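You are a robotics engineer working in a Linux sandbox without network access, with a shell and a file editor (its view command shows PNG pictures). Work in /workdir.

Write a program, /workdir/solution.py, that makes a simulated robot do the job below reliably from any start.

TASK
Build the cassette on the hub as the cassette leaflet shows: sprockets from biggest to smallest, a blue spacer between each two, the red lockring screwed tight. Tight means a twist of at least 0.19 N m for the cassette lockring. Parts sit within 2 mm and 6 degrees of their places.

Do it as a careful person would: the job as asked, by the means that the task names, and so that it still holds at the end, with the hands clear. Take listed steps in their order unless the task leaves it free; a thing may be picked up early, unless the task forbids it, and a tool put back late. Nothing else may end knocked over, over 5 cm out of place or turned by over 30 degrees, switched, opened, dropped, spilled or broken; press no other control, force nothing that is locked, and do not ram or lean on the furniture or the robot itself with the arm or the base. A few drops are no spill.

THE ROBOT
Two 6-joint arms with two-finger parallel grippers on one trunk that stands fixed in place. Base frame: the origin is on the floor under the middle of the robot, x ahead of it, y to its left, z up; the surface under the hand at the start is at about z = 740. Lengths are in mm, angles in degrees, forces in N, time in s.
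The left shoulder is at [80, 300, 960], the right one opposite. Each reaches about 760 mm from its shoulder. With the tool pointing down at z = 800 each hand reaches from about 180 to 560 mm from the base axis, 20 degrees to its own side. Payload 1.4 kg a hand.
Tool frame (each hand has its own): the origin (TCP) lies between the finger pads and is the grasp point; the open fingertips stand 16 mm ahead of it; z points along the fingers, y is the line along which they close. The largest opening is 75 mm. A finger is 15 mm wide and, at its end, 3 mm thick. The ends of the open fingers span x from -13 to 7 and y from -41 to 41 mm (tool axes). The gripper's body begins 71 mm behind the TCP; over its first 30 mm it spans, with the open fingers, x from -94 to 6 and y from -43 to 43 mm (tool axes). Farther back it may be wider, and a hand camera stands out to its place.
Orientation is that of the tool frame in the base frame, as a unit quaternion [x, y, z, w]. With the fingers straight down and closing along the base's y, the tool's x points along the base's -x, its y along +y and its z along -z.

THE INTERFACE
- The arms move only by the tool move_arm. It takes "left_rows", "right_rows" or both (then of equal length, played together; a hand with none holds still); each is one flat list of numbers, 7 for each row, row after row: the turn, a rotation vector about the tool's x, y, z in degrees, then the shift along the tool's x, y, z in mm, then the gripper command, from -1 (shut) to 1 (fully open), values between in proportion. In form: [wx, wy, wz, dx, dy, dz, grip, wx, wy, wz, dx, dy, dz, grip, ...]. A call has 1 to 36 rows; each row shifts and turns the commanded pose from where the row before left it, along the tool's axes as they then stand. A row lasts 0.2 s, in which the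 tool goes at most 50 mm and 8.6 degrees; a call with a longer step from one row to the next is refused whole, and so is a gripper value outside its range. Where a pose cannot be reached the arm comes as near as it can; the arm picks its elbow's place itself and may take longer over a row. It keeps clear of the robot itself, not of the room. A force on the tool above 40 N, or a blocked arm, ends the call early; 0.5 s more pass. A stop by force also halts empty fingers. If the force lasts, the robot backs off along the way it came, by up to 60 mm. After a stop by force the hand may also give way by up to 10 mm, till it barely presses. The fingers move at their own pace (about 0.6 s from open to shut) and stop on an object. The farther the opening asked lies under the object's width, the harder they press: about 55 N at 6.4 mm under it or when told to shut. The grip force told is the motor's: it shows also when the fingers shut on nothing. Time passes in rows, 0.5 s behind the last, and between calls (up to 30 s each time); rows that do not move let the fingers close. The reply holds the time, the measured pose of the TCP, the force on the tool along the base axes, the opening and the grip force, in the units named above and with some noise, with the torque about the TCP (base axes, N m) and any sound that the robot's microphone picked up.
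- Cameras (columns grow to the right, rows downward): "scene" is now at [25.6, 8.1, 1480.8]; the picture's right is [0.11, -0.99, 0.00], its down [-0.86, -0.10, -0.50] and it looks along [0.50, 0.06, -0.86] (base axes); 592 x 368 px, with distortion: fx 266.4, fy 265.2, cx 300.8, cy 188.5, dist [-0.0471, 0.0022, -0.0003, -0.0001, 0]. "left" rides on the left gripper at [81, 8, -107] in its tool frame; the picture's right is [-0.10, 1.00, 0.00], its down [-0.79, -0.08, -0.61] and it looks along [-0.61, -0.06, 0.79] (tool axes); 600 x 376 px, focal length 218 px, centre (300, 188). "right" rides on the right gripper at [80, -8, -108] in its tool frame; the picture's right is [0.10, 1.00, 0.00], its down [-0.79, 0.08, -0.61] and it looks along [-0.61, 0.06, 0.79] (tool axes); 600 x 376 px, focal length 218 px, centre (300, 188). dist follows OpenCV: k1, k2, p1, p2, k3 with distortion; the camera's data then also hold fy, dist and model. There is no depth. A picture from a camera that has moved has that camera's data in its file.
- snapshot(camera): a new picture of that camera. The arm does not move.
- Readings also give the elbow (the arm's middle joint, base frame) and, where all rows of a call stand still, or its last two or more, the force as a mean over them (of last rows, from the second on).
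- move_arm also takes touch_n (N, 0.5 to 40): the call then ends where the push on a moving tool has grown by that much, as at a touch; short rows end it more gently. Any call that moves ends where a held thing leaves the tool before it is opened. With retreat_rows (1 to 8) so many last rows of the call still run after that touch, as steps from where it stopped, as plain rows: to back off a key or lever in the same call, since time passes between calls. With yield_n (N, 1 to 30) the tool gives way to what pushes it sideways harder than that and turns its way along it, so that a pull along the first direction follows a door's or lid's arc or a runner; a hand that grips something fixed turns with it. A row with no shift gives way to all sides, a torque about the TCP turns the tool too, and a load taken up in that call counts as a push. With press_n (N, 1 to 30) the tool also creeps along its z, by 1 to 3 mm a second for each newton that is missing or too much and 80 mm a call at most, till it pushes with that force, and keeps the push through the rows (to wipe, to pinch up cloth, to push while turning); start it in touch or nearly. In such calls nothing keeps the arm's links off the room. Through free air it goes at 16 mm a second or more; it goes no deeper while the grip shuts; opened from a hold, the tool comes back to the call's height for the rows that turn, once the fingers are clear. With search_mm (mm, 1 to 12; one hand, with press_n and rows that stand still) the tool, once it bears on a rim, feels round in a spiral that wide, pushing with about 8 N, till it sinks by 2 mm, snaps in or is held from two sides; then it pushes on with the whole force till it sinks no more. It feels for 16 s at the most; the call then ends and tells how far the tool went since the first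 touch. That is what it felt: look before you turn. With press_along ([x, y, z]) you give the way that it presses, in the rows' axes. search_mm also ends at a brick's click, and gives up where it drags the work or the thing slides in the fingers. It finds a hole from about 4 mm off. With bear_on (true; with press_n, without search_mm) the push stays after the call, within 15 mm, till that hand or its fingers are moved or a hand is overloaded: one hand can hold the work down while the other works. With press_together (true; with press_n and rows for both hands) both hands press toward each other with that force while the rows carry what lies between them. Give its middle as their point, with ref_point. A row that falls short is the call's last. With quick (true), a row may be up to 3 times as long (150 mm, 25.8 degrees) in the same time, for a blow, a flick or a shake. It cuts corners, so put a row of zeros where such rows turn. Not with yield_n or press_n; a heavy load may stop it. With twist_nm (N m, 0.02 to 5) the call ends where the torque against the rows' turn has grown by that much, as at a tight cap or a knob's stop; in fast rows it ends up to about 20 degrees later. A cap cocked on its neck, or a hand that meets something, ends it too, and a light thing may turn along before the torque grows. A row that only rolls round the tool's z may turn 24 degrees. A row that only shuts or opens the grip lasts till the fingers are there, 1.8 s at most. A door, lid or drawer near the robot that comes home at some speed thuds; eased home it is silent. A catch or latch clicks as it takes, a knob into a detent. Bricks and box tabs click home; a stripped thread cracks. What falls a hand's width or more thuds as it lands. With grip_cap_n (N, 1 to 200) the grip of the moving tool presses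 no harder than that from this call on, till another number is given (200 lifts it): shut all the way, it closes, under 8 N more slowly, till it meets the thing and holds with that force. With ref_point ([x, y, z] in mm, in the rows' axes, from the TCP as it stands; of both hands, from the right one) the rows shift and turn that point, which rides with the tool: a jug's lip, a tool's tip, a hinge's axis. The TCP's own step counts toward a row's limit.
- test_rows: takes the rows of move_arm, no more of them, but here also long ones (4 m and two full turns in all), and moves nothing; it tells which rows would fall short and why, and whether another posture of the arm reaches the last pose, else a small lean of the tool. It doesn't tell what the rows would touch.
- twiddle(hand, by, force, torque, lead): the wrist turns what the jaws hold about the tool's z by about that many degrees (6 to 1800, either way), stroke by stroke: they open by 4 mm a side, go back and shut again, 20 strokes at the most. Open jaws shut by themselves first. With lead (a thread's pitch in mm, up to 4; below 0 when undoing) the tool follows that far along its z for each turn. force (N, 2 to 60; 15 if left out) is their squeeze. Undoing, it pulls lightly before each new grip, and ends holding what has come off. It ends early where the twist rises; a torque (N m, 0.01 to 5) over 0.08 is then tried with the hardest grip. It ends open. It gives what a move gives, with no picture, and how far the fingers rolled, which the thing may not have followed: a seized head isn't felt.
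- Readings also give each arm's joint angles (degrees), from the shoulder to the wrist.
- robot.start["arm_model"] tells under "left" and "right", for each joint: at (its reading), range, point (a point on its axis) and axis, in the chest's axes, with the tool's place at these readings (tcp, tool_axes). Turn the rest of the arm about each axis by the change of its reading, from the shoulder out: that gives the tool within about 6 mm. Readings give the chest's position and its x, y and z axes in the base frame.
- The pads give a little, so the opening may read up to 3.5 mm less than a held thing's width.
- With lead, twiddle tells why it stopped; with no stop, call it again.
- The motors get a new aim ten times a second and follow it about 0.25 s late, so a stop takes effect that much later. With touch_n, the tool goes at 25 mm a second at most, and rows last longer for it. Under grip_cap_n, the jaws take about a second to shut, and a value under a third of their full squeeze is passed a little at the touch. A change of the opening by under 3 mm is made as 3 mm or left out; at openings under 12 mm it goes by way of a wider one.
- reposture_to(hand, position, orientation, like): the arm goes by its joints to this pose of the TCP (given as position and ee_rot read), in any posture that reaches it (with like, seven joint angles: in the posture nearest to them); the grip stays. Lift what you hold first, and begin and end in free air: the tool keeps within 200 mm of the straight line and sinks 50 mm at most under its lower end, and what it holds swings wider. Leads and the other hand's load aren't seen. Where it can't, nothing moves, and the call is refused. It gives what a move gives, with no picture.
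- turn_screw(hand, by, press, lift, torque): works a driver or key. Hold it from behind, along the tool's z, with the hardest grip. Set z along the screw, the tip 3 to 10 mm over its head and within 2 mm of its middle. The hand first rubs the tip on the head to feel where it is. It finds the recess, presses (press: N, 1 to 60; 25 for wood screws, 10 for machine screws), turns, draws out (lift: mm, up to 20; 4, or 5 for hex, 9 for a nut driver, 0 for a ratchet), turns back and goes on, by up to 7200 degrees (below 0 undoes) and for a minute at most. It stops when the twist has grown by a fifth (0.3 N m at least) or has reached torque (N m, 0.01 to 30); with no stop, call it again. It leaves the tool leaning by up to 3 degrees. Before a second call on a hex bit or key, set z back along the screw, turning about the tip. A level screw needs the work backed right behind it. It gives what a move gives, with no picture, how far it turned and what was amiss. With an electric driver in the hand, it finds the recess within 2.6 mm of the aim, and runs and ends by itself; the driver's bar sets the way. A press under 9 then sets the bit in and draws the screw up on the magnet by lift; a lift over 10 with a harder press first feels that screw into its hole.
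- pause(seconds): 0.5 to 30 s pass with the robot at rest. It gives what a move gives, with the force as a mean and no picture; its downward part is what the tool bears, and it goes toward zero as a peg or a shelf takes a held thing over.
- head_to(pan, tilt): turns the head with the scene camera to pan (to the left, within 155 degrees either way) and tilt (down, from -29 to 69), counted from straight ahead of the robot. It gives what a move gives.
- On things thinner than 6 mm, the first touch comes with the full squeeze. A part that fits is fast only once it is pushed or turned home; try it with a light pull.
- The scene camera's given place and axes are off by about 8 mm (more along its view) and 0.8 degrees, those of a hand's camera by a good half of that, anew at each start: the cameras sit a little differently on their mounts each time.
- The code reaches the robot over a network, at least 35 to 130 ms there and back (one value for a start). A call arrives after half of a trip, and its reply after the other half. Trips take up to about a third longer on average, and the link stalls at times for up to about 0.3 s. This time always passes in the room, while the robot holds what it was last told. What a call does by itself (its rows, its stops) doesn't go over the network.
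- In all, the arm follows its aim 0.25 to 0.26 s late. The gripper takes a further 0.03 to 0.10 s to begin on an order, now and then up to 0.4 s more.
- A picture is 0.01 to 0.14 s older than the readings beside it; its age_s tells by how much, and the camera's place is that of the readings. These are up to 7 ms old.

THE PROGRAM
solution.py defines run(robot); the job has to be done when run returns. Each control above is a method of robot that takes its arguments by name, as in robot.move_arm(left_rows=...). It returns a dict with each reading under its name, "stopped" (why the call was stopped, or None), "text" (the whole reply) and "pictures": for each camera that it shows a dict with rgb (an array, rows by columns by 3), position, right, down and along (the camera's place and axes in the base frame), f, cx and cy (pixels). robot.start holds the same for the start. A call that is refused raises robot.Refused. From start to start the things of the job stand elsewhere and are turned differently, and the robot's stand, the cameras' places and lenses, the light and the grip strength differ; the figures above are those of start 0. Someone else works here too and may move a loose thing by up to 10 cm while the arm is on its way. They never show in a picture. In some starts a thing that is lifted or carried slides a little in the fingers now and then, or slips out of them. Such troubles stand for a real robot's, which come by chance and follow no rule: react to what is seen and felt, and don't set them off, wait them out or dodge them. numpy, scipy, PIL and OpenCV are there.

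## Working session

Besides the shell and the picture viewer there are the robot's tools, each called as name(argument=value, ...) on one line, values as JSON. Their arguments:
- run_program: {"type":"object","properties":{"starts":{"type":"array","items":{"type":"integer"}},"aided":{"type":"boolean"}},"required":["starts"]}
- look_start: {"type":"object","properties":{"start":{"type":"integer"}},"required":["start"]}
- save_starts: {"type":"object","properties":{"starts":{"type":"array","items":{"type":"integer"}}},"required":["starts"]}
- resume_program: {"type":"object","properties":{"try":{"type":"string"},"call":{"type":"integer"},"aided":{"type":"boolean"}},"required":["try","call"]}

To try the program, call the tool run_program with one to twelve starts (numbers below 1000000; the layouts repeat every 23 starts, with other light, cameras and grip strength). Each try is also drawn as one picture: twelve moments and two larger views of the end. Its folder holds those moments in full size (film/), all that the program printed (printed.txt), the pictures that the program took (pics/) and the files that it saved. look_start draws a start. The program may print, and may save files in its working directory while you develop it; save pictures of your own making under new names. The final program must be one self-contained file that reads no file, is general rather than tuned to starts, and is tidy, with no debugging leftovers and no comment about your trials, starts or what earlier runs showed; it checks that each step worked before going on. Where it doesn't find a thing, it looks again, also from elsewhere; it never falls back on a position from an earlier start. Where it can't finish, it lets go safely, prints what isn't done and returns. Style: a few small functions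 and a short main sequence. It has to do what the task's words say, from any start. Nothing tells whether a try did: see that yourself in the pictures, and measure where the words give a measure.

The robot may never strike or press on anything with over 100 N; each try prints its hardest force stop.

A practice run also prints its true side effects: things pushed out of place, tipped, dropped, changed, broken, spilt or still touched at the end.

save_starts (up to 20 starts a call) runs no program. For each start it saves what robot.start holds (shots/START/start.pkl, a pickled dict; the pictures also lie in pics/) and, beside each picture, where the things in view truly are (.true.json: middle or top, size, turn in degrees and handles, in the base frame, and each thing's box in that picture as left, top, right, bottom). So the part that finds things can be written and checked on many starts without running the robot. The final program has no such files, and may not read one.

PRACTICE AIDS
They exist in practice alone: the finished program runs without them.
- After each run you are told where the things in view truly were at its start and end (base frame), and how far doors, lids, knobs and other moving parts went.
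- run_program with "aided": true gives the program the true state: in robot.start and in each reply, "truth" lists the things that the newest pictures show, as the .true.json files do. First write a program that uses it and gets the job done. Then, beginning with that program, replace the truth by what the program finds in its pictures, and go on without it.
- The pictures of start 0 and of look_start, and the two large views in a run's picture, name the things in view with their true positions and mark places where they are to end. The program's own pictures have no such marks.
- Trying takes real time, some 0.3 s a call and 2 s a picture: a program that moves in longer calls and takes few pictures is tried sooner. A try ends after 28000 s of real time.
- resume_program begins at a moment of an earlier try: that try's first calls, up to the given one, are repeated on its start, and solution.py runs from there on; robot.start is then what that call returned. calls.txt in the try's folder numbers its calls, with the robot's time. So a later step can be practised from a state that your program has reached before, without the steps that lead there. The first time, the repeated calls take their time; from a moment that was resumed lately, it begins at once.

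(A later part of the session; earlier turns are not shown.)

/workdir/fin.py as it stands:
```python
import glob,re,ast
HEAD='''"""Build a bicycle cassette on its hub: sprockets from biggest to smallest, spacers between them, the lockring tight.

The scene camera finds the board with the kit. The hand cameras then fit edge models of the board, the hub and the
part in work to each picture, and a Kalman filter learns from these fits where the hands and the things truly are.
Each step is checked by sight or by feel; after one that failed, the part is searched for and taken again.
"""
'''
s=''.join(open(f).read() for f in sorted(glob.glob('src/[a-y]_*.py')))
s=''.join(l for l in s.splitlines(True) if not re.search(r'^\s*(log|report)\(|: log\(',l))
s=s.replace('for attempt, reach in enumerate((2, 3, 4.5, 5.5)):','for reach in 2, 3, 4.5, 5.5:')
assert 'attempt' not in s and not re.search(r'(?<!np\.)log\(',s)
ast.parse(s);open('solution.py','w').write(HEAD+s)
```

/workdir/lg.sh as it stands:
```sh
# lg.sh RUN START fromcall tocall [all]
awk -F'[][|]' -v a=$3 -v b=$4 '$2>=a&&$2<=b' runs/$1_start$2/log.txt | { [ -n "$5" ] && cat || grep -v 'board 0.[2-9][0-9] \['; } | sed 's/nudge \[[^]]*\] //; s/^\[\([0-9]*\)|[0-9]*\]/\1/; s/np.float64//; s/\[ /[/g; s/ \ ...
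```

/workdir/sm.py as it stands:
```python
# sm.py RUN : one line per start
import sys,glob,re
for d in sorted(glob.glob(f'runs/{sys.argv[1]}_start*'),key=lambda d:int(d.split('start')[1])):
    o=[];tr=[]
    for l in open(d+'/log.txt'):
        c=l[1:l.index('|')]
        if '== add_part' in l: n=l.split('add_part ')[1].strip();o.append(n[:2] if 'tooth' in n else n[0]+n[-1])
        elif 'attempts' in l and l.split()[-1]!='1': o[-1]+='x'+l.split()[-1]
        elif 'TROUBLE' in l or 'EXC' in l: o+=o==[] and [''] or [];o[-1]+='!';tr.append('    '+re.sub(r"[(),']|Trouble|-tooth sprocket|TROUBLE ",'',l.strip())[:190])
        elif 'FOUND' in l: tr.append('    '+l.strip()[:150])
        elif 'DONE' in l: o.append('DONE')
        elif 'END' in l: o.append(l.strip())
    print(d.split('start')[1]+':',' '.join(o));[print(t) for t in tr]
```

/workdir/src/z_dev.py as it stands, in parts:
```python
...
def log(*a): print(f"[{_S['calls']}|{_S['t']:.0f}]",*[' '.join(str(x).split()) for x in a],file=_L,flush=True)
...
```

run_program(starts=[168,169,170,171,172,173,176,178,179,180,181,205])

```text
start 168: the program ran to its end; ended at 1209 s after 790 calls; force stops 0; side effects: none; picture: runs/041_start168/film.png
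truly, at the start (base frame, mm): twenty-eight tooth sprocket middle [603.0, 51.0, 811.0], turned -85.0 degrees; cassette spacer middle [550.0, -199.0, 763.0], turned -85.0 degrees; twenty-five tooth sprocket middle [580.0, 298.0, 805.0], turned -85.0 degrees; cassette spacer middle [557.0, -274.0, 763.0], turned -85.0 degrees; twenty-three tooth sprocket middle [646.0, -406.0, 801.0], turned -85.0 degrees; cassette spacer middle [564.0, -349.0, 763.0], turned -85.0 degrees; twenty-one tooth sprocket middle [623.0, -166.0, 797.0], turned -85.0 degrees; cassette spacer middle [571.0, -423.0, 763.0], turned -85.0 degrees; nineteen tooth sprocket middle [591.0, 177.0, 793.0], turned -85.0 degrees; cassette spacer middle [475.0, -206.0, 763.0], turned -85.0 degrees; seventeen tooth sprocket middle [634.0, -283.0, 789.0], turned -85.0 degrees; cassette spacer middle [482.0, -281.0, 763.0], turned -85.0 degrees; fifteen tooth sprocket middle [474.0, 214.0, 763.0], turned 20.0 degrees; cassette spacer middle [489.0, -356.0, 763.0], turned -85.0 degrees; fourteen tooth sprocket middle [465.0, 305.0, 763.0], turned 13.0 degrees; cassette spacer middle [496.0, -430.0, 763.0], turned -85.0 degrees
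truly, at the end (base frame, mm): twenty-eight tooth sprocket middle [488.0, -74.0, 850.0], turned -87.0 degrees; twenty-five tooth sprocket middle [488.0, -74.0, 855.0], turned 35.0 degrees; twenty-three tooth sprocket middle [488.0, -74.0, 859.0], turned 115.0 degrees; twenty-one tooth sprocket middle [488.0, -74.0, 864.0], turned 114.0 degrees; cassette spacer middle [489.0, -75.0, 884.0], turned -36.0 degrees; nineteen tooth sprocket middle [488.0, -74.0, 868.0], turned -5.0 degrees; seventeen tooth sprocket middle [488.0, -74.0, 873.0], turned 114.0 degrees; fifteen tooth sprocket middle [488.0, -74.0, 877.0], turned -6.0 degrees; fourteen tooth sprocket middle [488.0, -74.0, 881.0], turned -46.0 degrees; thirteen tooth sprocket middle [488.0, -74.0, 886.0], turned -4.0 degrees; cassette lockring middle [488.0, -74.0, 893.0], turned -36.0 degrees; hub in its jig middle [488.0, -74.0, 826.0], turned -85.0 degrees
The cassette is built and its lockring is tight.

start 169: the program ran to its end; ended at 1201 s after 772 calls; force stops 0; side effects: none; picture: runs/041_start169/film.png
truly, at the start (base frame, mm): twenty-eight tooth sprocket middle [551.0, 152.0, 811.0], turned -85.0 degrees; cassette spacer middle [497.0, -98.0, 763.0], turned -85.0 degrees; twenty-five tooth sprocket middle [529.0, 399.0, 805.0], turned -85.0 degrees; cassette spacer middle [504.0, -173.0, 763.0], turned -85.0 degrees; twenty-three tooth sprocket middle [592.0, -305.0, 801.0], turned -85.0 degrees; cassette spacer middle [511.0, -248.0, 763.0], turned -85.0 degrees; twenty-one tooth sprocket middle [571.0, -65.0, 797.0], turned -85.0 degrees; cassette spacer middle [517.0, -323.0, 763.0], turned -85.0 degrees; nineteen tooth sprocket middle [540.0, 277.0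, 793.0], turned -85.0 degrees; cassette spacer middle [423.0, -105.0, 763.0], turned -85.0 degrees; seventeen tooth sprocket middle [581.0, -183.0, 789.0], turned -85.0 degrees; cassette spacer middle [429.0, -180.0, 763.0], turned -85.0 degrees; fifteen tooth sprocket middle [423.0, 315.0, 763.0], turned 20.0 degrees; cassette spacer middle [436.0, -255.0, 763.0], turned -85.0 degrees; fourteen tooth sprocket middle [414.0, 407.0, 763.0], turned 13.0 degrees; cassette spacer middle [443.0, -329.0, 763.0], turned -85.0 degrees
truly, at the end (base frame, mm): twenty-eight tooth sprocket middle [436.0, 27.0, 850.0], turned -85.0 degrees; twenty-five tooth sprocket middle [436.0, 27.0, 855.0], turned 34.0 degrees; twenty-three tooth sprocket middle [436.0, 27.0, 859.0], turned 114.0 degrees; twenty-one tooth sprocket middle [436.0, 27.0, 864.0], turned 113.0 degrees; nineteen tooth sprocket middle [436.0, 27.0, 868.0], turned -6.0 degrees; seventeen tooth sprocket middle [436.0, 27.0, 873.0], turned 114.0 degrees; fifteen tooth sprocket middle [436.0, 27.0, 877.0], turned -6.0 degrees; fourteen tooth sprocket middle [436.0, 27.0, 881.0], turned -45.0 degrees; thirteen tooth sprocket middle [436.0, 27.0, 886.0], turned -6.0 degrees; cassette lockring middle [436.0, 27.0, 893.0], turned -113.0 degrees; hub in its jig middle [436.0, 27.0, 826.0], turned -85.0 degrees
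The cassette is built and its lockring is tight.

start 170: the program ran to its end; ended at 1230 s after 763 calls; force stops 0; side effects: none; picture: runs/041_start170/film.png
truly, at the start (base frame, mm): twenty-eight tooth sprocket middle [585.0, 165.0, 811.0], turned -87.0 degrees; cassette spacer middle [523.0, -83.0, 763.0], turned -87.0 degrees; twenty-five tooth sprocket middle [571.0, 413.0, 805.0], turned -87.0 degrees; cassette spacer middle [527.0, -158.0, 763.0], turned -87.0 degrees; twenty-three tooth sprocket middle [611.0, -293.0, 801.0], turned -87.0 degrees; cassette spacer middle [531.0, -233.0, 763.0], turned -87.0 degrees; twenty-one tooth sprocket middle [597.0, -53.0, 797.0], turned -87.0 degrees; cassette spacer middle [536.0, -308.0, 763.0], turned -87.0 degrees; nineteen tooth sprocket middle [578.0, 291.0, 793.0], turned -87.0 degrees; cassette spacer middle [448.0, -88.0, 763.0], turned -87.0 degrees; seventeen tooth sprocket middle [604.0, -170.0, 789.0], turned -87.0 degrees; cassette spacer middle [452.0, -163.0, 763.0], turned -87.0 degrees; fifteen tooth sprocket middle [462.0, 332.0, 763.0], turned 18.0 degrees; cassette spacer middle [457.0, -237.0, 763.0], turned -87.0 degrees; fourteen tooth sprocket middle [457.0, 424.0, 763.0], turned 11.0 degrees; cassette spacer middle [461.0, -312.0, 763.0], turned -87.0 degrees
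truly, at the end (base frame, mm): twenty-eight tooth sprocket middle [466.0, 44.0, 850.0], turned -88.0 degrees; twenty-five tooth sprocket middle [466.0, 44.0, 855.0], turned 34.0 degrees; twenty-three tooth sprocket middle [466.0, 44.0, 859.0], turned 114.0 degrees; twenty-one tooth sprocket middle [466.0, 44.0, 864.0], turned 113.0 degrees; nineteen tooth sprocket middle [466.0, 44.0, 868.0], turned -6.0 degrees; seventeen tooth sprocket middle [466.0, 44.0, 873.0], turned 113.0 degrees; fifteen tooth sprocket middle [466.0, 44.0, 877.0], turned -6.0 degrees; fourteen tooth sprocket middle [466.0, 44.0, 881.0], turned -46.0 degrees; thirteen tooth sprocket middle [466.0, 44.0, 886.0], turned -5.0 degrees; cassette lockring middle [466.0, 44.0, 893.0], turned -111.0 degrees
The cassette is built and its lockring is tight.

start 171: the program ran to its end; ended at 1267 s after 773 calls; force stops 0; side effects: none; picture: runs/041_start171/film.png
truly, at the start (base frame, mm): twenty-eight tooth sprocket middle [565.0, 98.0, 811.0], turned -92.0 degrees; cassette spacer middle [483.0, -145.0, 763.0], turned -92.0 degrees; twenty-five tooth sprocket middle [572.0, 346.0, 805.0], turned -92.0 degrees; cassette spacer middle [481.0, -220.0, 763.0], turned -92.0 degrees; twenty-three tooth sprocket middle [553.0, -361.0, 801.0], turned -92.0 degrees; cassette spacer middle [478.0, -295.0, 763.0], turned -92.0 degrees; twenty-one tooth sprocket middle [559.0, -120.0, 797.0], turned -92.0 degrees; cassette spacer middle [476.0, -370.0, 763.0], turned -92.0 degrees; nineteen tooth sprocket middle [569.0, 224.0, 793.0], turned -92.0 degrees; cassette spacer middle [408.0, -143.0, 763.0], turned -92.0 degrees; seventeen tooth sprocket middle [556.0, -238.0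, 789.0], turned -92.0 degrees; cassette spacer middle [406.0, -218.0, 763.0], turned -92.0 degrees; fifteen tooth sprocket middle [456.0, 275.0, 763.0], turned 13.0 degrees; cassette spacer middle [404.0, -293.0, 763.0], turned -92.0 degrees; fourteen tooth sprocket middle [458.0, 367.0, 763.0], turned 6.0 degrees; cassette spacer middle [401.0, -368.0, 763.0], turned -92.0 degrees
truly, at the end (base frame, mm): twenty-eight tooth sprocket middle [436.0, -14.0, 850.0], turned -92.0 degrees; twenty-five tooth sprocket middle [436.0, -13.0, 855.0], turned 28.0 degrees; twenty-three tooth sprocket middle [436.0, -13.0, 859.0], turned 108.0 degrees; twenty-one tooth sprocket middle [436.0, -13.0, 864.0], turned 107.0 degrees; nineteen tooth sprocket middle [436.0, -13.0, 868.0], turned -11.0 degrees; seventeen tooth sprocket middle [436.0, -13.0, 873.0], turned 107.0 degrees; fifteen tooth sprocket middle [436.0, -13.0, 877.0], turned -13.0 degrees; fourteen tooth sprocket middle [436.0, -13.0, 881.0], turned -53.0 degrees; thirteen tooth sprocket middle [436.0, -13.0, 886.0], turned -13.0 degrees; cassette lockring middle [436.0, -13.0, 893.0], turned -122.0 degrees; cassette leaflet middle [728.0, 325.0, 873.0], turned -90.0 degrees
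The cassette is built and its lockring is tight.

start 172: the program ran to its end; ended at 1314 s after 837 calls; force stops 0; side effects: none; picture: runs/041_start172/film.png
truly, at the start (base frame, mm): twenty-eight tooth sprocket middle [592.0, 182.0, 811.0], turned -90.0 degrees; cassette spacer middle [518.0, -64.0, 763.0], turned -90.0 degrees; twenty-five tooth sprocket middle [590.0, 430.0, 805.0], turned -90.0 degrees; cassette spacer middle [518.0, -139.0, 763.0], turned -90.0 degrees; twenty-three tooth sprocket middle [595.0, -277.0, 801.0], turned -90.0 degrees; cassette spacer middle [519.0, -214.0, 763.0], turned -90.0 degrees; twenty-one tooth sprocket middle [593.0, -36.0, 797.0], turned -90.0 degrees; cassette spacer middle [519.0, -289.0, 763.0], turned -90.0 degrees; nineteen tooth sprocket middle [591.0, 308.0, 793.0], turned -90.0 degrees; cassette spacer middle [443.0, -64.0, 763.0], turned -90.0 degrees; seventeen tooth sprocket middle [594.0, -154.0, 789.0], turned -90.0 degrees; cassette spacer middle [443.0, -139.0, 763.0], turned -90.0 degrees; fifteen tooth sprocket middle [477.0, 355.0, 763.0], turned 15.0 degrees; cassette spacer middle [444.0, -214.0, 763.0], turned -90.0 degrees; fourteen tooth sprocket middle [476.0, 447.0, 763.0], turned 8.0 degrees; cassette spacer middle [444.0, -289.0, 763.0], turned -90.0 degrees
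truly, at the end (base frame, mm): twenty-eight tooth sprocket middle [467.0, 66.0, 850.0], turned -91.0 degrees; twenty-five tooth sprocket middle [467.0, 67.0, 855.0], turned 31.0 degrees; twenty-three tooth sprocket middle [466.0, 67.0, 859.0], turned 111.0 degrees; twenty-one tooth sprocket middle [467.0, 67.0, 864.0], turned 109.0 degrees; nineteen tooth sprocket middle [467.0, 66.0, 868.0], turned -10.0 degrees; seventeen tooth sprocket middle [466.0, 67.0, 873.0], turned 110.0 degrees; fifteen tooth sprocket middle [466.0, 66.0, 877.0], turned -9.0 degrees; fourteen tooth sprocket middle [467.0, 66.0, 881.0], turned -49.0 degrees; thirteen tooth sprocket middle [467.0, 66.0, 886.0], turned -9.0 degrees; cassette lockring middle [467.0, 66.0, 893.0], turned -96.0 degrees; hub in its jig middle [467.0, 66.0, 826.0], turned -90.0 degrees
lockring: the left arm's move ended early (stopped in row 9 (left hand): the held thing left the tool; the commanded pose is now the measured one)
The cassette is built and its lockring is tight.

start 173: the program ran to its end; ended at 1201 s after 741 calls; force stops 0; side effects: none; picture: runs/041_start173/film.png
truly, at the start (base frame, mm): twenty-eight tooth sprocket middle [584.0, 121.0, 811.0], turned -92.0 degrees; cassette spacer middle [500.0, -121.0, 763.0], turned -92.0 degrees; twenty-five tooth sprocket middle [591.0, 369.0, 805.0], turned -92.0 degrees; cassette spacer middle [498.0, -196.0, 763.0], turned -92.0 degrees; twenty-three tooth sprocket middle [570.0, -338.0, 801.0], turned -92.0 degrees; cassette spacer middle [496.0, -271.0, 763.0], turned -92.0 degrees; twenty-one tooth sprocket middle [577.0, -97.0, 797.0], turned -92.0 degrees; cassette spacer middle [494.0, -346.0, 763.0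], turned -92.0 degrees; nineteen tooth sprocket middle [587.0, 247.0, 793.0], turned -92.0 degrees; cassette spacer middle [425.0, -119.0, 763.0], turned -92.0 degrees; seventeen tooth sprocket middle [574.0, -215.0, 789.0], turned -92.0 degrees; cassette spacer middle [423.0, -194.0, 763.0], turned -92.0 degrees; fifteen tooth sprocket middle [475.0, 298.0, 763.0], turned 13.0 degrees; cassette spacer middle [421.0, -269.0, 763.0], turned -92.0 degrees; fourteen tooth sprocket middle [478.0, 390.0, 763.0], turned 6.0 degrees; cassette spacer middle [419.0, -344.0, 763.0], turned -92.0 degrees
truly, at the end (base frame, mm): twenty-eight tooth sprocket middle [454.0, 10.0, 850.0], turned -133.0 degrees; twenty-five tooth sprocket middle [454.0, 10.0, 855.0], turned 27.0 degrees; twenty-three tooth sprocket middle [454.0, 11.0, 859.0], turned 108.0 degrees; twenty-one tooth sprocket middle [454.0, 11.0, 864.0], turned 107.0 degrees; nineteen tooth sprocket middle [454.0, 10.0, 868.0], turned -13.0 degrees; seventeen tooth sprocket middle [454.0, 10.0, 873.0], turned 107.0 degrees; fifteen tooth sprocket middle [454.0, 11.0, 877.0], turned -13.0 degrees; fourteen tooth sprocket middle [454.0, 10.0, 881.0], turned -53.0 degrees; thirteen tooth sprocket middle [454.0, 11.0, 886.0], turned -12.0 degrees; cassette lockring middle [454.0, 10.0, 893.0], turned -115.0 degrees
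The cassette is built and its lockring is tight.

start 176: the program ran to its end; ended at 1176 s after 752 calls; force stops 0; side effects: none; picture: runs/041_start176/film.png
truly, at the start (base frame, mm): twenty-eight tooth sprocket middle [571.0, 168.0, 811.0], turned -86.0 degrees; cassette spacer middle [511.0, -80.0, 763.0], turned -86.0 degrees; twenty-five tooth sprocket middle [556.0, 416.0, 805.0], turned -86.0 degrees; cassette spacer middle [515.0, -155.0, 763.0], turned -86.0 degrees; twenty-three tooth sprocket middle [600.0, -290.0, 801.0], turned -86.0 degrees; cassette spacer middle [520.0, -230.0, 763.0], turned -86.0 degrees; twenty-one tooth sprocket middle [585.0, -49.0, 797.0], turned -86.0 degrees; cassette spacer middle [525.0, -305.0, 763.0], turned -86.0 degrees; nineteen tooth sprocket middle [563.0, 294.0, 793.0], turned -86.0 degrees; cassette spacer middle [436.0, -85.0, 763.0], turned -86.0 degrees; seventeen tooth sprocket middle [592.0, -167.0, 789.0], turned -86.0 degrees; cassette spacer middle [441.0, -160.0, 763.0], turned -86.0 degrees; fifteen tooth sprocket middle [447.0, 335.0, 763.0], turned 19.0 degrees; cassette spacer middle [445.0, -235.0, 763.0], turned -86.0 degrees; fourteen tooth sprocket middle [441.0, 427.0, 763.0], turned 12.0 degrees; cassette spacer middle [450.0, -310.0, 763.0], turned -86.0 degrees
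truly, at the end (base frame, mm): twenty-eight tooth sprocket middle [453.0, 46.0, 850.0], turned -88.0 degrees; twenty-five tooth sprocket middle [453.0, 47.0, 855.0], turned 33.0 degrees; twenty-three tooth sprocket middle [453.0, 47.0, 859.0], turned 113.0 degrees; twenty-one tooth sprocket middle [453.0, 47.0, 864.0], turned 112.0 degrees; nineteen tooth sprocket middle [453.0, 47.0, 868.0], turned -7.0 degrees; seventeen tooth sprocket middle [453.0, 47.0, 873.0], turned 112.0 degrees; fifteen tooth sprocket middle [453.0, 46.0, 877.0], turned -8.0 degrees; fourteen tooth sprocket middle [453.0, 47.0, 881.0], turned -47.0 degrees; thirteen tooth sprocket middle [453.0, 47.0, 886.0], turned -8.0 degrees; cassette lockring middle [453.0, 47.0, 893.0], turned -157.0 degrees; hub in its jig middle [453.0, 47.0, 826.0], turned -87.0 degrees
The cassette is built and its lockring is tight.

start 178: the program ran to its end; ended at 1246 s after 783 calls; force stops 0; side effects: none; picture: runs/041_start178/film.png
truly, at the start (base frame, mm): twenty-eight tooth sprocket middle [579.0, 66.0, 811.0], turned -93.0 degrees; cassette spacer middle [488.0, -173.0, 763.0], turned -93.0 degrees; twenty-five tooth sprocket middle [594.0, 314.0, 805.0], turned -93.0 degrees; cassette spacer middle [484.0, -248.0, 763.0], turned -93.0 degrees; twenty-three tooth sprocket middle [551.0, -392.0, 801.0], turned -93.0 degrees; cassette spacer middle [479.0, -323.0, 763.0], turned -93.0 degrees; twenty-one tooth sprocket middle [566.0, -151.0, 797.0], turned -93.0 degrees; cassette spacer middle [474.0, -398.0, 763.0], turned -93.0 degrees; nineteen tooth sprocket middle [587.0, 192.0, 793.0], turned -93.0 degrees; cassette spacer middle [413.0, -168.0, 763.0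], turned -93.0 degrees; seventeen tooth sprocket middle [558.0, -269.0, 789.0], turned -93.0 degrees; cassette spacer middle [409.0, -243.0, 763.0], turned -93.0 degrees; fifteen tooth sprocket middle [476.0, 247.0, 763.0], turned 12.0 degrees; cassette spacer middle [404.0, -318.0, 763.0], turned -93.0 degrees; fourteen tooth sprocket middle [481.0, 339.0, 763.0], turned 5.0 degrees; cassette spacer middle [400.0, -393.0, 763.0], turned -93.0 degrees
truly, at the end (base frame, mm): twenty-eight tooth sprocket middle [446.0, -40.0, 850.0], turned -95.0 degrees; twenty-five tooth sprocket middle [446.0, -40.0, 855.0], turned 25.0 degrees; twenty-three tooth sprocket middle [446.0, -39.0, 859.0], turned 105.0 degrees; twenty-one tooth sprocket middle [446.0, -39.0, 864.0], turned 105.0 degrees; nineteen tooth sprocket middle [446.0, -40.0, 868.0], turned -15.0 degrees; seventeen tooth sprocket middle [446.0, -39.0, 873.0], turned 106.0 degrees; fifteen tooth sprocket middle [446.0, -40.0, 877.0], turned -14.0 degrees; fourteen tooth sprocket middle [446.0, -40.0, 881.0], turned -55.0 degrees; thirteen tooth sprocket middle [446.0, -39.0, 886.0], turned -15.0 degrees; cassette lockring middle [446.0, -40.0, 893.0], turned -44.0 degrees; hub in its jig middle [446.0, -40.0, 826.0], turned -94.0 degrees
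lockring: the fingers missed it
The cassette is built and its lockring is tight.

start 179: the program ran to its end; ended at 1205 s after 781 calls; force stops 0; side effects: none; picture: runs/041_start179/film.png
truly, at the start (base frame, mm): twenty-eight tooth sprocket middle [613.0, 23.0, 811.0], turned -86.0 degrees; cassette spacer middle [554.0, -226.0, 763.0], turned -86.0 degrees; twenty-five tooth sprocket middle [597.0, 271.0, 805.0], turned -86.0 degrees; cassette spacer middle [559.0, -301.0, 763.0], turned -86.0 degrees; twenty-three tooth sprocket middle [644.0, -435.0, 801.0], turned -86.0 degrees; cassette spacer middle [564.0, -376.0, 763.0], turned -86.0 degrees; twenty-one tooth sprocket middle [628.0, -194.0, 797.0], turned -86.0 degrees; cassette spacer middle [569.0, -450.0, 763.0], turned -86.0 degrees; nineteen tooth sprocket middle [605.0, 149.0, 793.0], turned -86.0 degrees; cassette spacer middle [479.0, -231.0, 763.0], turned -86.0 degrees; seventeen tooth sprocket middle [636.0, -312.0, 789.0], turned -86.0 degrees; cassette spacer middle [484.0, -306.0, 763.0], turned -86.0 degrees; fifteen tooth sprocket middle [488.0, 189.0, 763.0], turned 19.0 degrees; cassette spacer middle [489.0, -381.0, 763.0], turned -86.0 degrees; fourteen tooth sprocket middle [482.0, 281.0, 763.0], turned 12.0 degrees; cassette spacer middle [494.0, -455.0, 763.0], turned -86.0 degrees
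truly, at the end (base frame, mm): twenty-eight tooth sprocket middle [495.0, -99.0, 850.0], turned -87.0 degrees; twenty-five tooth sprocket middle [495.0, -99.0, 855.0], turned 33.0 degrees; twenty-three tooth sprocket middle [495.0, -99.0, 859.0], turned 113.0 degrees; twenty-one tooth sprocket middle [495.0, -99.0, 864.0], turned 112.0 degrees; cassette spacer middle [496.0, -100.0, 884.0], turned -38.0 degrees; nineteen tooth sprocket middle [495.0, -99.0, 868.0], turned -7.0 degrees; seventeen tooth sprocket middle [495.0, -99.0, 873.0], turned 113.0 degrees; fifteen tooth sprocket middle [495.0, -99.0, 877.0], turned -8.0 degrees; fourteen tooth sprocket middle [495.0, -99.0, 881.0], turned -48.0 degrees; thirteen tooth sprocket middle [495.0, -99.0, 886.0], turned -87.0 degrees; cassette lockring middle [495.0, -99.0, 893.0], turned -80.0 degrees; hub in its jig middle [495.0, -99.0, 826.0], turned -86.0 degrees; cassette board middle [545.0, -96.0, 755.0], turned -86.0 degrees
The cassette is built and its lockring is tight.

start 180: the program ran to its end; ended at 1231 s after 797 calls; force stops 0; side effects: none; picture: runs/041_start180/film.png
truly, at the start (base frame, mm): twenty-eight tooth sprocket middle [588.0, 176.0, 811.0], turned -89.0 degrees; cassette spacer middle [516.0, -70.0, 763.0], turned -89.0 degrees; twenty-five tooth sprocket middle [583.0, 424.0, 805.0], turned -89.0 degrees; cassette spacer middle [517.0, -145.0, 763.0], turned -89.0 degrees; twenty-three tooth sprocket middle [596.0, -283.0, 801.0], turned -89.0 degrees; cassette spacer middle [518.0, -220.0, 763.0], turned -89.0 degrees; twenty-one tooth sprocket middle [591.0, -42.0, 797.0], turned -89.0 degrees; cassette spacer middle [520.0, -295.0, 763.0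], turned -89.0 degrees; nineteen tooth sprocket middle [586.0, 302.0, 793.0], turned -89.0 degrees; cassette spacer middle [441.0, -71.0, 763.0], turned -89.0 degrees; seventeen tooth sprocket middle [593.0, -160.0, 789.0], turned -89.0 degrees; cassette spacer middle [442.0, -146.0, 763.0], turned -89.0 degrees; fifteen tooth sprocket middle [471.0, 348.0, 763.0], turned 16.0 degrees; cassette spacer middle [443.0, -221.0, 763.0], turned -89.0 degrees; fourteen tooth sprocket middle [469.0, 440.0, 763.0], turned 9.0 degrees; cassette spacer middle [445.0, -296.0, 763.0], turned -89.0 degrees
truly, at the end (base frame, mm): twenty-eight tooth sprocket middle [464.0, 59.0, 850.0], turned -90.0 degrees; twenty-five tooth sprocket middle [464.0, 60.0, 855.0], turned -89.0 degrees; twenty-three tooth sprocket middle [464.0, 60.0, 859.0], turned 110.0 degrees; twenty-one tooth sprocket middle [463.0, 60.0, 864.0], turned 109.0 degrees; nineteen tooth sprocket middle [464.0, 60.0, 868.0], turned -10.0 degrees; seventeen tooth sprocket middle [464.0, 60.0, 873.0], turned 110.0 degrees; fifteen tooth sprocket middle [464.0, 60.0, 877.0], turned -10.0 degrees; fourteen tooth sprocket middle [464.0, 60.0, 881.0], turned -50.0 degrees; thirteen tooth sprocket middle [464.0, 59.0, 886.0], turned -8.0 degrees; cassette lockring middle [464.0, 60.0, 893.0], turned -161.0 degrees; hub in its jig middle [464.0, 60.0, 826.0], turned -89.0 degrees
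The cassette is built and its lockring is tight.

start 181: the program ran to its end; ended at 1159 s after 737 calls; force stops 0; side effects: none; picture: runs/041_start181/film.png
truly, at the start (base frame, mm): twenty-eight tooth sprocket middle [591.0, 107.0, 811.0], turned -92.0 degrees; cassette spacer middle [507.0, -135.0, 763.0], turned -92.0 degrees; twenty-five tooth sprocket middle [599.0, 355.0, 805.0], turned -92.0 degrees; cassette spacer middle [504.0, -210.0, 763.0], turned -92.0 degrees; twenty-three tooth sprocket middle [575.0, -351.0, 801.0], turned -92.0 degrees; cassette spacer middle [502.0, -285.0, 763.0], turned -92.0 degrees; twenty-one tooth sprocket middle [583.0, -111.0, 797.0], turned -92.0 degrees; cassette spacer middle [499.0, -360.0, 763.0], turned -92.0 degrees; nineteen tooth sprocket middle [595.0, 233.0, 793.0], turned -92.0 degrees; cassette spacer middle [432.0, -132.0, 763.0], turned -92.0 degrees; seventeen tooth sprocket middle [580.0, -229.0, 789.0], turned -92.0 degrees; cassette spacer middle [429.0, -207.0, 763.0], turned -92.0 degrees; fifteen tooth sprocket middle [483.0, 285.0, 763.0], turned 13.0 degrees; cassette spacer middle [427.0, -282.0, 763.0], turned -92.0 degrees; fourteen tooth sprocket middle [486.0, 377.0, 763.0], turned 6.0 degrees; cassette spacer middle [424.0, -357.0, 763.0], turned -92.0 degrees
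truly, at the end (base frame, mm): twenty-eight tooth sprocket middle [461.0, -3.0, 850.0], turned -93.0 degrees; twenty-five tooth sprocket middle [461.0, -3.0, 855.0], turned 28.0 degrees; twenty-three tooth sprocket middle [461.0, -3.0, 859.0], turned 108.0 degrees; twenty-one tooth sprocket middle [461.0, -3.0, 864.0], turned 108.0 degrees; nineteen tooth sprocket middle [461.0, -3.0, 868.0], turned -12.0 degrees; seventeen tooth sprocket middle [461.0, -2.0, 873.0], turned 108.0 degrees; fifteen tooth sprocket middle [461.0, -3.0, 877.0], turned -11.0 degrees; fourteen tooth sprocket middle [461.0, -3.0, 881.0], turned -51.0 degrees; thirteen tooth sprocket middle [461.0, -3.0, 886.0], turned -12.0 degrees; cassette lockring middle [461.0, -3.0, 893.0], turned -120.0 degrees
The cassette is built and its lockring is tight.

start 205: the program ran to its end; ended at 1254 s after 793 calls; force stops 0; side effects: none; picture: runs/041_start205/film.png
truly, at the start (base frame, mm): twenty-eight tooth sprocket middle [578.0, 233.0, 811.0], turned -85.0 degrees; cassette spacer middle [523.0, -18.0, 763.0], turned -85.0 degrees; twenty-five tooth sprocket middle [556.0, 480.0, 805.0], turned -85.0 degrees; cassette spacer middle [530.0, -92.0, 763.0], turned -85.0 degrees; twenty-three tooth sprocket middle [617.0, -225.0, 801.0], turned -85.0 degrees; cassette spacer middle [536.0, -167.0, 763.0], turned -85.0 degrees; twenty-one tooth sprocket middle [596.0, 16.0, 797.0], turned -85.0 degrees; cassette spacer middle [543.0, -242.0, 763.0], turned -85.0 degrees; nineteen tooth sprocket middle [567.0, 358.0, 793.0], turned -85.0 degrees; cassette spacer middle [448.0, -24.0, 763.0], turned -85.0 degrees; seventeen tooth sprocket middle [607.0, -102.0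, 789.0], turned -85.0 degrees; cassette spacer middle [455.0, -99.0, 763.0], turned -85.0 degrees; fifteen tooth sprocket middle [449.0, 396.0, 763.0], turned 20.0 degrees; cassette spacer middle [461.0, -174.0, 763.0], turned -85.0 degrees; fourteen tooth sprocket middle [441.0, 488.0, 763.0], turned 13.0 degrees; cassette spacer middle [468.0, -248.0, 763.0], turned -85.0 degrees
truly, at the end (base frame, mm): twenty-eight tooth sprocket middle [462.0, 108.0, 850.0], turned -86.0 degrees; twenty-five tooth sprocket middle [462.0, 108.0, 855.0], turned -84.0 degrees; twenty-three tooth sprocket middle [462.0, 108.0, 859.0], turned 116.0 degrees; twenty-one tooth sprocket middle [462.0, 108.0, 864.0], turned 114.0 degrees; nineteen tooth sprocket middle [462.0, 108.0, 868.0], turned -4.0 degrees; seventeen tooth sprocket middle [462.0, 108.0, 873.0], turned 115.0 degrees; fifteen tooth sprocket middle [462.0, 108.0, 877.0], turned -5.0 degrees; fourteen tooth sprocket middle [462.0, 108.0, 881.0], turned -44.0 degrees; thirteen tooth sprocket middle [462.0, 108.0, 886.0], turned -4.0 degrees; cassette lockring middle [462.0, 108.0, 893.0], turned -156.0 degrees; hub in its jig middle [462.0, 108.0, 826.0], turned -85.0 degrees; cassette board middle [512.0, 112.0, 755.0], turned -85.0 degrees
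The cassette is built and its lockring is tight.
```

```bash
cd /workdir; cp -r src old/src_041; python3 sm.py 041 | cut -c1-150; python3 - <<'E'
import glob,re
for d in sorted(glob.glob('runs/04[01]_*')):
    o=[]
    for l in open(d+'/log.txt'):
        if ' turn ' in l:
            m=re.search(r'turn (\S+) \[.*?\] \[(.*?)\]',l);o.append('%d'%round(100*float(m[2].split(',')[2])))
        elif 'grip (0, 40' in l: o.append('|%s:'%l.split('->')[1].split()[0][:2])
        elif 'TROUBLE lockring' in l: o.append('!!')
    print(d[-3:],' '.join(o)[-130:])
E
```

```text
168: 28 s1 25 s2 23 s3 21 s4 19 s5 17 s6 15 s7 14 s8 13 lg DONE [790|1209] END real 3893 cpu 221
169: 28 s1 25 s2 23 s3 21 s4 19 s5 17 s6 15 s7 14 s8 13 lg DONE [772|1201] END real 4837 cpu 220
170: 28 s1 25 s2 23 s3 21 s4 19 s5 17 s6 15 s7 14 s8 13 lg DONE [763|1230] END real 3700 cpu 221
171: 28 s1 25 s2 23 s3 21 s4 19 s5 17 s6 15 s7 14 s8 13 lg DONE [773|1267] END real 4025 cpu 206
172: 28 s1 25 s2 23 s3 21 s4 19x4 s5 17 s6 15 s7 14 s8 13 lg!x2 DONE [837|1314] END real 4042 cpu 235
    [666|1064] lockring [fit_part 1387 take 1025 lift_out 1032 follow 554 send 542] "the left arms move ended early stopped in row 9 left hand: the he
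    [688|1107] FOUND 0.65 [-113.1 2.9 756.5] [-2.7 -0.3]
173: 28 s1 25 s2 23 s3 21 s4 19 s5 17 s6 15 s7 14 s8 13 lg DONE [741|1201] END real 4126 cpu 213
176: 28 s1 25 s2 23 s3 21 s4 19 s5 17 s6 15 s7 14 s8 13 lg DONE [752|1176] END real 4431 cpu 219
178: 28 s1 25 s2 23 s3 21 s4 19 s5 17 s6 15 s7 14 s8 13 lg! DONE [783|1246] END real 4828 cpu 220
    [659|1050] lockring [fit_part 1393 screw_tight 1231] the fingers missed it
    [682|1103] FOUND 0.57 [-124.8 -112.8 892.9] [-0.2 -2. ]
179: 28 s1 25 s2 23 s3 21 s4 19 s5 17 s6 15 s7 14 s8 13 lg DONE [781|1204] END real 4282 cpu 210
180: 28x3 s1 25 s2 23 s3 21 s4 19 s5 17 s6 15 s7 14 s8 13 lg DONE [797|1232] END real 4350 cpu 229
181: 28 s1 25 s2 23 s3 21 s4 19 s5 17 s6 15 s7 14 s8 13 lg DONE [737|1159] END real 3662 cpu 210
205: 28x3 s1 25 s2 23 s3 21 s4 19 s5 17 s6 15 s7 14 s8 13 lg DONE [793|1254] END real 4154 cpu 234
161 : 10 13 15 20 14 11 15 |40: 13 12 16 19 19 12 18 |41: 11 19 20 15 21 14 16 |41: 12 3 11 19 9 17 12 |41: 11 12 16 21 40 42 39 70 92
162  19 18 13 |41: 11 18 11 12 15 11 12 |48: !! |40: 12 12 15 22 20 16 14 18 13 |41: 14 19 12 16 17 16 15 |41: 12 14 20 14 47 46 67 81
163  |41: 11 14 16 15 8 8 13 |41: 15 14 15 18 17 16 13 |41: 10 14 14 9 14 10 14 |42: 11 17 11 13 11 15 10 |40: 11 18 18 14 42 41 70 90
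164 17 17 12 |41: 13 18 17 19 16 15 16 |41: 12 15 14 15 16 16 14 |41: 15 16 13 12 18 13 17 |42: 9 15 12 16 44 36 16 17 80 7 |40: 87 90
165  9 |40: 14 15 13 17 15 12 13 |41: 11 15 13 15 14 12 15 |41: 13 13 15 12 14 12 14 |41: 13 16 13 12 14 11 3 |41: 9 11 14 17 40 48 78
166  18 15 14 11 |41: 12 15 18 21 17 12 14 |41: 15 13 10 20 12 12 10 |41: 10 13 15 11 15 12 15 |41: 13 16 21 15 17 13 24 |40: 44 95 91
167 : 16 14 10 22 19 16 |40: 13 12 13 13 16 9 |40: 17 13 14 18 10 9 |40: 14 14 16 15 15 12 |40: 12 13 16 17 9 15 |40: 9 15 49 41 63 74
174 0: 14 14 7 19 13 9 15 |41: 11 15 15 16 14 13 12 |41: 15 16 18 15 16 9 13 |41: 18 14 16 13 11 15 11 |41: 16 18 20 28 35 44 41 51 62
175 10 |41: 11 5 16 13 17 9 15 |41: 9 15 16 23 20 19 19 |41: 17 14 16 10 14 5 12 |41: 11 8 14 19 21 21 10 |40: 15 13 12 16 40 44 62 80
177  12 14 19 17 19 15 14 |40: 13 17 21 22 18 21 14 |41: 14 15 18 15 19 19 17 |41: 14 18 15 20 14 14 13 |41: 9 14 18 16 47 40 42 67 81
182 10 9 |40: 14 13 15 14 12 6 12 |41: 16 13 16 16 16 15 12 |41: 14 13 15 12 14 14 12 |41: 11 11 12 19 18 17 12 |41: 12 14 10 21 61 65
183  10 17 9 |40: 17 7 13 14 9 7 6 |41: 11 13 8 14 12 12 12 |40: 12 14 14 8 14 10 12 |41: 5 10 16 9 17 15 14 |40: 15 16 17 15 43 48 82
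168 12 14 13 6 |41: 14 14 18 15 9 11 11 |41: 17 11 12 10 14 15 13 |41: 8 10 5 15 11 12 10 |41: 9 15 15 23 42 58 35 38 22 17 58 |40: 65
169 10 |41: 13 18 19 15 15 13 13 |41: 8 8 14 15 9 14 15 |40: 17 16 14 16 15 8 8 |41: 15 14 16 11 14 15 12 |40: 17 18 19 16 44 44 51 90
170  13 14 7 4 |41: 13 9 11 9 14 10 4 |41: 9 14 9 11 11 7 11 |41: 12 17 15 11 7 15 10 |41: 12 12 13 9 12 9 10 |41: 10 9 10 20 42 51 79
171 2 12 9 |41: 4 10 12 17 15 12 4 |40: 13 18 12 16 14 11 4 |41: 12 10 12 17 15 16 9 |41: 8 17 15 14 11 15 13 |41: 9 11 15 19 43 48 50
172 3 13 2 |40: 11 16 14 12 13 9 3 |41: 14 12 13 13 16 11 12 |41: 9 13 13 14 14 4 9 |41: 13 17 16 14 12 11 7 |41: 15 13 15 19 43 60 58
173 11 14 10 |41: 16 20 16 19 15 14 14 |41: 17 16 12 12 12 15 11 |41: 12 15 13 16 18 11 13 |41: 19 16 16 27 18 26 29 43 42 45 41 64 69
176  7 14 12 14 14 12 10 |40: 7 9 14 15 10 11 14 |41: 14 13 13 12 16 10 14 |40: 12 17 15 11 15 12 9 |41: 12 15 12 18 29 25 46 38 72 69
178 10 13 12 7 7 |41: 6 10 9 21 15 10 10 |40: 8 11 19 17 13 17 15 |41: 9 13 9 13 15 10 11 |40: 10 10 15 13 5 16 41 |41: 31 15 36 53 81
179  11 9 |41: 10 14 14 16 16 11 15 |41: 12 12 14 13 12 11 9 |40: 7 15 13 15 14 11 13 |40: 10 13 14 20 18 18 22 |41: 35 39 37 43 61 77
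180 4 11 11 16 14 14 4 |41: 14 17 17 17 17 15 19 |41: 10 11 15 19 16 8 9 |40: 16 16 18 18 19 19 24 |41: 8 13 15 16 42 30 7 30 39 57 85
181 5 17 17 19 15 |41: 11 16 15 11 15 17 10 |41: 13 14 13 16 16 12 13 |41: 10 15 9 18 18 11 12 |41: 14 18 13 13 19 12 18 |40: 44 81 72
205  15 10 |40: 11 12 14 14 17 14 14 |41: 6 15 12 14 13 9 8 |41: 11 12 16 13 11 13 9 |41: 8 13 14 14 14 11 9 |41: 12 15 15 19 41 71 47
```

```bash
cd /workdir; sh lg.sh 041 172 655 668 all | cut -c1-170;  sh lg.sh 041 178 650 660 all | cut -c1-170
```

```text
656 pic656 l board 0.57 [0.1 -0.9 0.3] hub 0.42 [-0. -0.1 1.3]
656 part 0.61 at [-113.5 3.8 760.6] tilt [-0.4 0.1] phase 10.0
657 settle l 1 [1. 0.1 1.3] lag [0.1 -0.1 -0.1 1.5 -0.1 -1.2]
658 pic658 l board 0.57 [-0.1 -0.8 0.] hub 0.45 [0.1 0.1 1.]
658 part 0.64 at [-113.4 3.9 760.6] tilt [-1.3 -0.1] phase 10.0
661 settle l 3 [-0.1 0.5 -0.5] lag [0. -0.1 -0.1 1.2 -0.2 -1.1]
662 pic662 l board 0.56 [-0.1 1.7 -0.5] hub 0.45 [0.5 1. 0.2]
662 part 0.56 at [-113. 3.8 760.5] tilt [-1.8 -0.1] phase 10.0
663 settle l 1 [-0. 0.8 -0.7] lag [0. -0.1 -0.1 1.3 -0.2 -1.1]
664 grip (0, 100) -> 41.0 54.6 q [-16. 42. 83. 37. 3. -4.]
665 !! move_arm ['stopped in row 9 (left hand): the held thing left the tool; the commanded pose is now the measured one']
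666 !! reposture_to ['stopped (left hand): the held thing left the tool; the commanded pose is now the measured one']
666 TROUBLE lockring [('fit_part', 1387), ('take', 1025), ('lift_out', 1032), ('follow', 554), ('send', 542)] Trouble("the left arm's move ended early (stopped 
666 == regroup lockring
668 grip (14.0,) -> 14.0 0.0 q [-16. 39. 81. 42. 3. -4.]
650 turn -64 [1.4 2.8 -1.8] [-0.02, -0.04, 0.16] [-11.4, 9.3, -0.4] 41.8
652 grip (54.8,) -> 54.8 0.1 q [-41. 57. 22. 89. -16. 62.]
654 pic654 l board 0.51 [-0.3 0.2 0.5] hub 0.38 [-0.5 -0.4 0.]
654 part 0.56 ONHUB [0.2 0.2 895.5] tilt [-0.7 0.3] phase 20.0
658 settle l 4 [-0. -0.5 -0.9] lag [-0. 0.1 0. 0.5 -3.1 -3.3]
659 grip (0, 40) -> 47.8 35.9 q [-45. 55. 26. 85. 22. -58.]
659 TROUBLE lockring [('fit_part', 1393), ('screw_tight', 1231)] Trouble('the fingers missed it')
659 == regroup lockring
```

```bash
cd /workdir && python3 fin.py && python3 - <<'E'
import ast,re,builtins,symtable
s=open('solution.py').read();t=ast.parse(s)
names=set()
for n in ast.walk(t):
    if isinstance(n,(ast.FunctionDef,ast.ClassDef)): names.add(n.name)
    elif isinstance(n,ast.Name) and isinstance(n.ctx,ast.Store): names.add(n.id)
    elif isinstance(n,ast.Attribute) and isinstance(n.ctx,ast.Store): names.add(n.attr)
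    elif isinstance(n,ast.alias): names.add(n.asname or n.name)
print('used once:',[n for n in names if len(re.findall(r'\b'+n+r'\b',s))<2])
g={};exec(s,g)
def walk(tb):
    for y in tb.get_symbols():
        if y.is_global() and y.get_name() not in g and not hasattr(builtins,y.get_name()): print('undefined',y.get_name())
    for c in tb.get_children(): walk(c)
walk(symtable.symtable(s,'s','exec'))
for f in ast.walk(t):
    if isinstance(f,ast.FunctionDef):
        st={n.id for n in ast.walk(f) if isinstance(n,ast.Name) and isinstance(n.ctx,ast.Store)}|{a.arg for a in f.args.args};ld={n.id for n in ast.walk(f) if isinstance(n,ast.Name) and isinstance(n.ctx,ast.Load)}
        if st-ld-{'_','self'}: print('unused',f.name,st-ld-{'_','self'})
print('longest',sorted(((f.end_lineno-f.lineno+1,f.name) for f in ast.walk(t) if isinstance(f,ast.FunctionDef)),reverse=True)[:5])
E
grep -n "open(\|pickle\|truth\|print(\|#" solution.py | cut -c1-150; awk 'length>135{print FILENAME": "NR": "length}' solution.py; head -20 solution.py; tail -62 solution.py
```

```text
used once: ['__getitem__', 'run']
undefined x
undefined k
undefined y
longest [(32, 'screw_tight'), (24, 'press_home'), (22, 'pinch'), (21, 'refine'), (19, 'put_on')]
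20:# ---------------------------------------------------------------- frames
50:# ---------------------------------------------------------------- arm kinematics
106:# ---------------------------------------------------------------- edge models
107:# An edge model has a row for each point: its place, the edge's direction (the thing lies to the left,
108:# seen from above), the thing's half thickness there, and the thing's tone.
183:# ---------------------------------------------------------------- fitting models to a picture
301:# ---------------------------------------------------------------- the kit
302:# Places are given in the board's frame: x away from the robot, y to the left, z as in the base frame.
380:# ---------------------------------------------------------------- keeping track of things
429:# ---------------------------------------------------------------- one arm
618:# ---------------------------------------------------------------- the parts and the bench
852:# ---------------------------------------------------------------- the steps
1241:# ---------------------------------------------------------------- finding a lost part
1371:# ---------------------------------------------------------------- the job
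1403:        print(f"{bench.part.name}: {trouble}" if bench.part else trouble)
1423:        print("The cassette is built and its lockring is tight.")
1425:        print("Not done:", ", ".join(part.name for part in bench.waiting))
solution.py: 192: 142
solution.py: 242: 139
solution.py: 350: 157
solution.py: 635: 147
solution.py: 827: 140
solution.py: 873: 139
solution.py: 924: 144
solution.py: 1189: 157
solution.py: 1211: 137
solution.py: 1275: 141
solution.py: 1316: 137
"""Build a bicycle cassette on its hub: sprockets from biggest to smallest, spacers between them, the lockring tight.

The scene camera finds the board with the kit. The hand cameras then fit edge models of the board, the hub and the
part in work to each picture, and a Kalman filter learns from these fits where the hands and the things truly are.
Each step is checked by sight or by feel; after one that failed, the part is searched for and taken again.
"""
from collections import namedtuple
from contextlib import suppress
from itertools import islice, product
from operator import itemgetter

import cv2
import numpy as np
from scipy.spatial.transform import Rotation

X, Y, Z = np.eye(3)
inv, norm = np.linalg.inv, np.linalg.norm


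# ---------------------------------------------------------------- frames
        if arm is not bench.holder:
            withdraw(bench, arm)


# ---------------------------------------------------------------- the job

def fit_part(bench):
    """Bring the part in work from wherever it is to its place."""
    part = bench.part
    if bench.holder or not threaded(bench):
        if not bench.holder and not (part.wide and on_hub(bench)[0] < 15):
            take(bench)
        if bench.holder and not pinched(inv(part.frame)):
            carry(bench)
        if part.wide and not (bench.holder and pinched(inv(part.frame))):
            pinch(bench)
        put_on(bench)
    (screw_tight if part is bench.waiting[-1] else press_home)(bench)


def regroup(bench, retry):
    """Get ready for another try; every second time the part is taken afresh."""
    free_hands(bench)
    if retry % 2 == 0:
        set_down(bench)
    if not bench.holder:
        park_both(bench)
        locate(bench)


def works(step, bench, *arguments):
    """Tell whether a step works, and print why if it doesn't."""
    try:
        step(bench, *arguments)
        return True
    except (Trouble, bench.robot.Refused) as trouble:
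        print(f"{bench.part.name}: {trouble}" if bench.part else trouble)
        return False


def add_part(bench, part):
    bench.expect(part, part.home, [2, 2, 4, .5, 2, 1] if part.wide else [.5, .5, 3, 2, 2, .3])
    for retry in range(9):
        if (retry == 0 or works(regroup, bench, retry)) and works(fit_part, bench):
            return bench.stack_up()
    raise Trouble("it could not be fitted")


def build(bench):
    for part in list(bench.waiting):
        add_part(bench, part)


def run(robot):
    bench = Bench(robot)
    if works(survey, bench, True) and works(build, bench):
        print("The cassette is built and its lockring is tight.")
    else:
        print("Not done:", ", ".join(part.name for part in bench.waiting))
        works(free_hands, bench)
        works(set_down, bench)
    works(park_both, bench)
```

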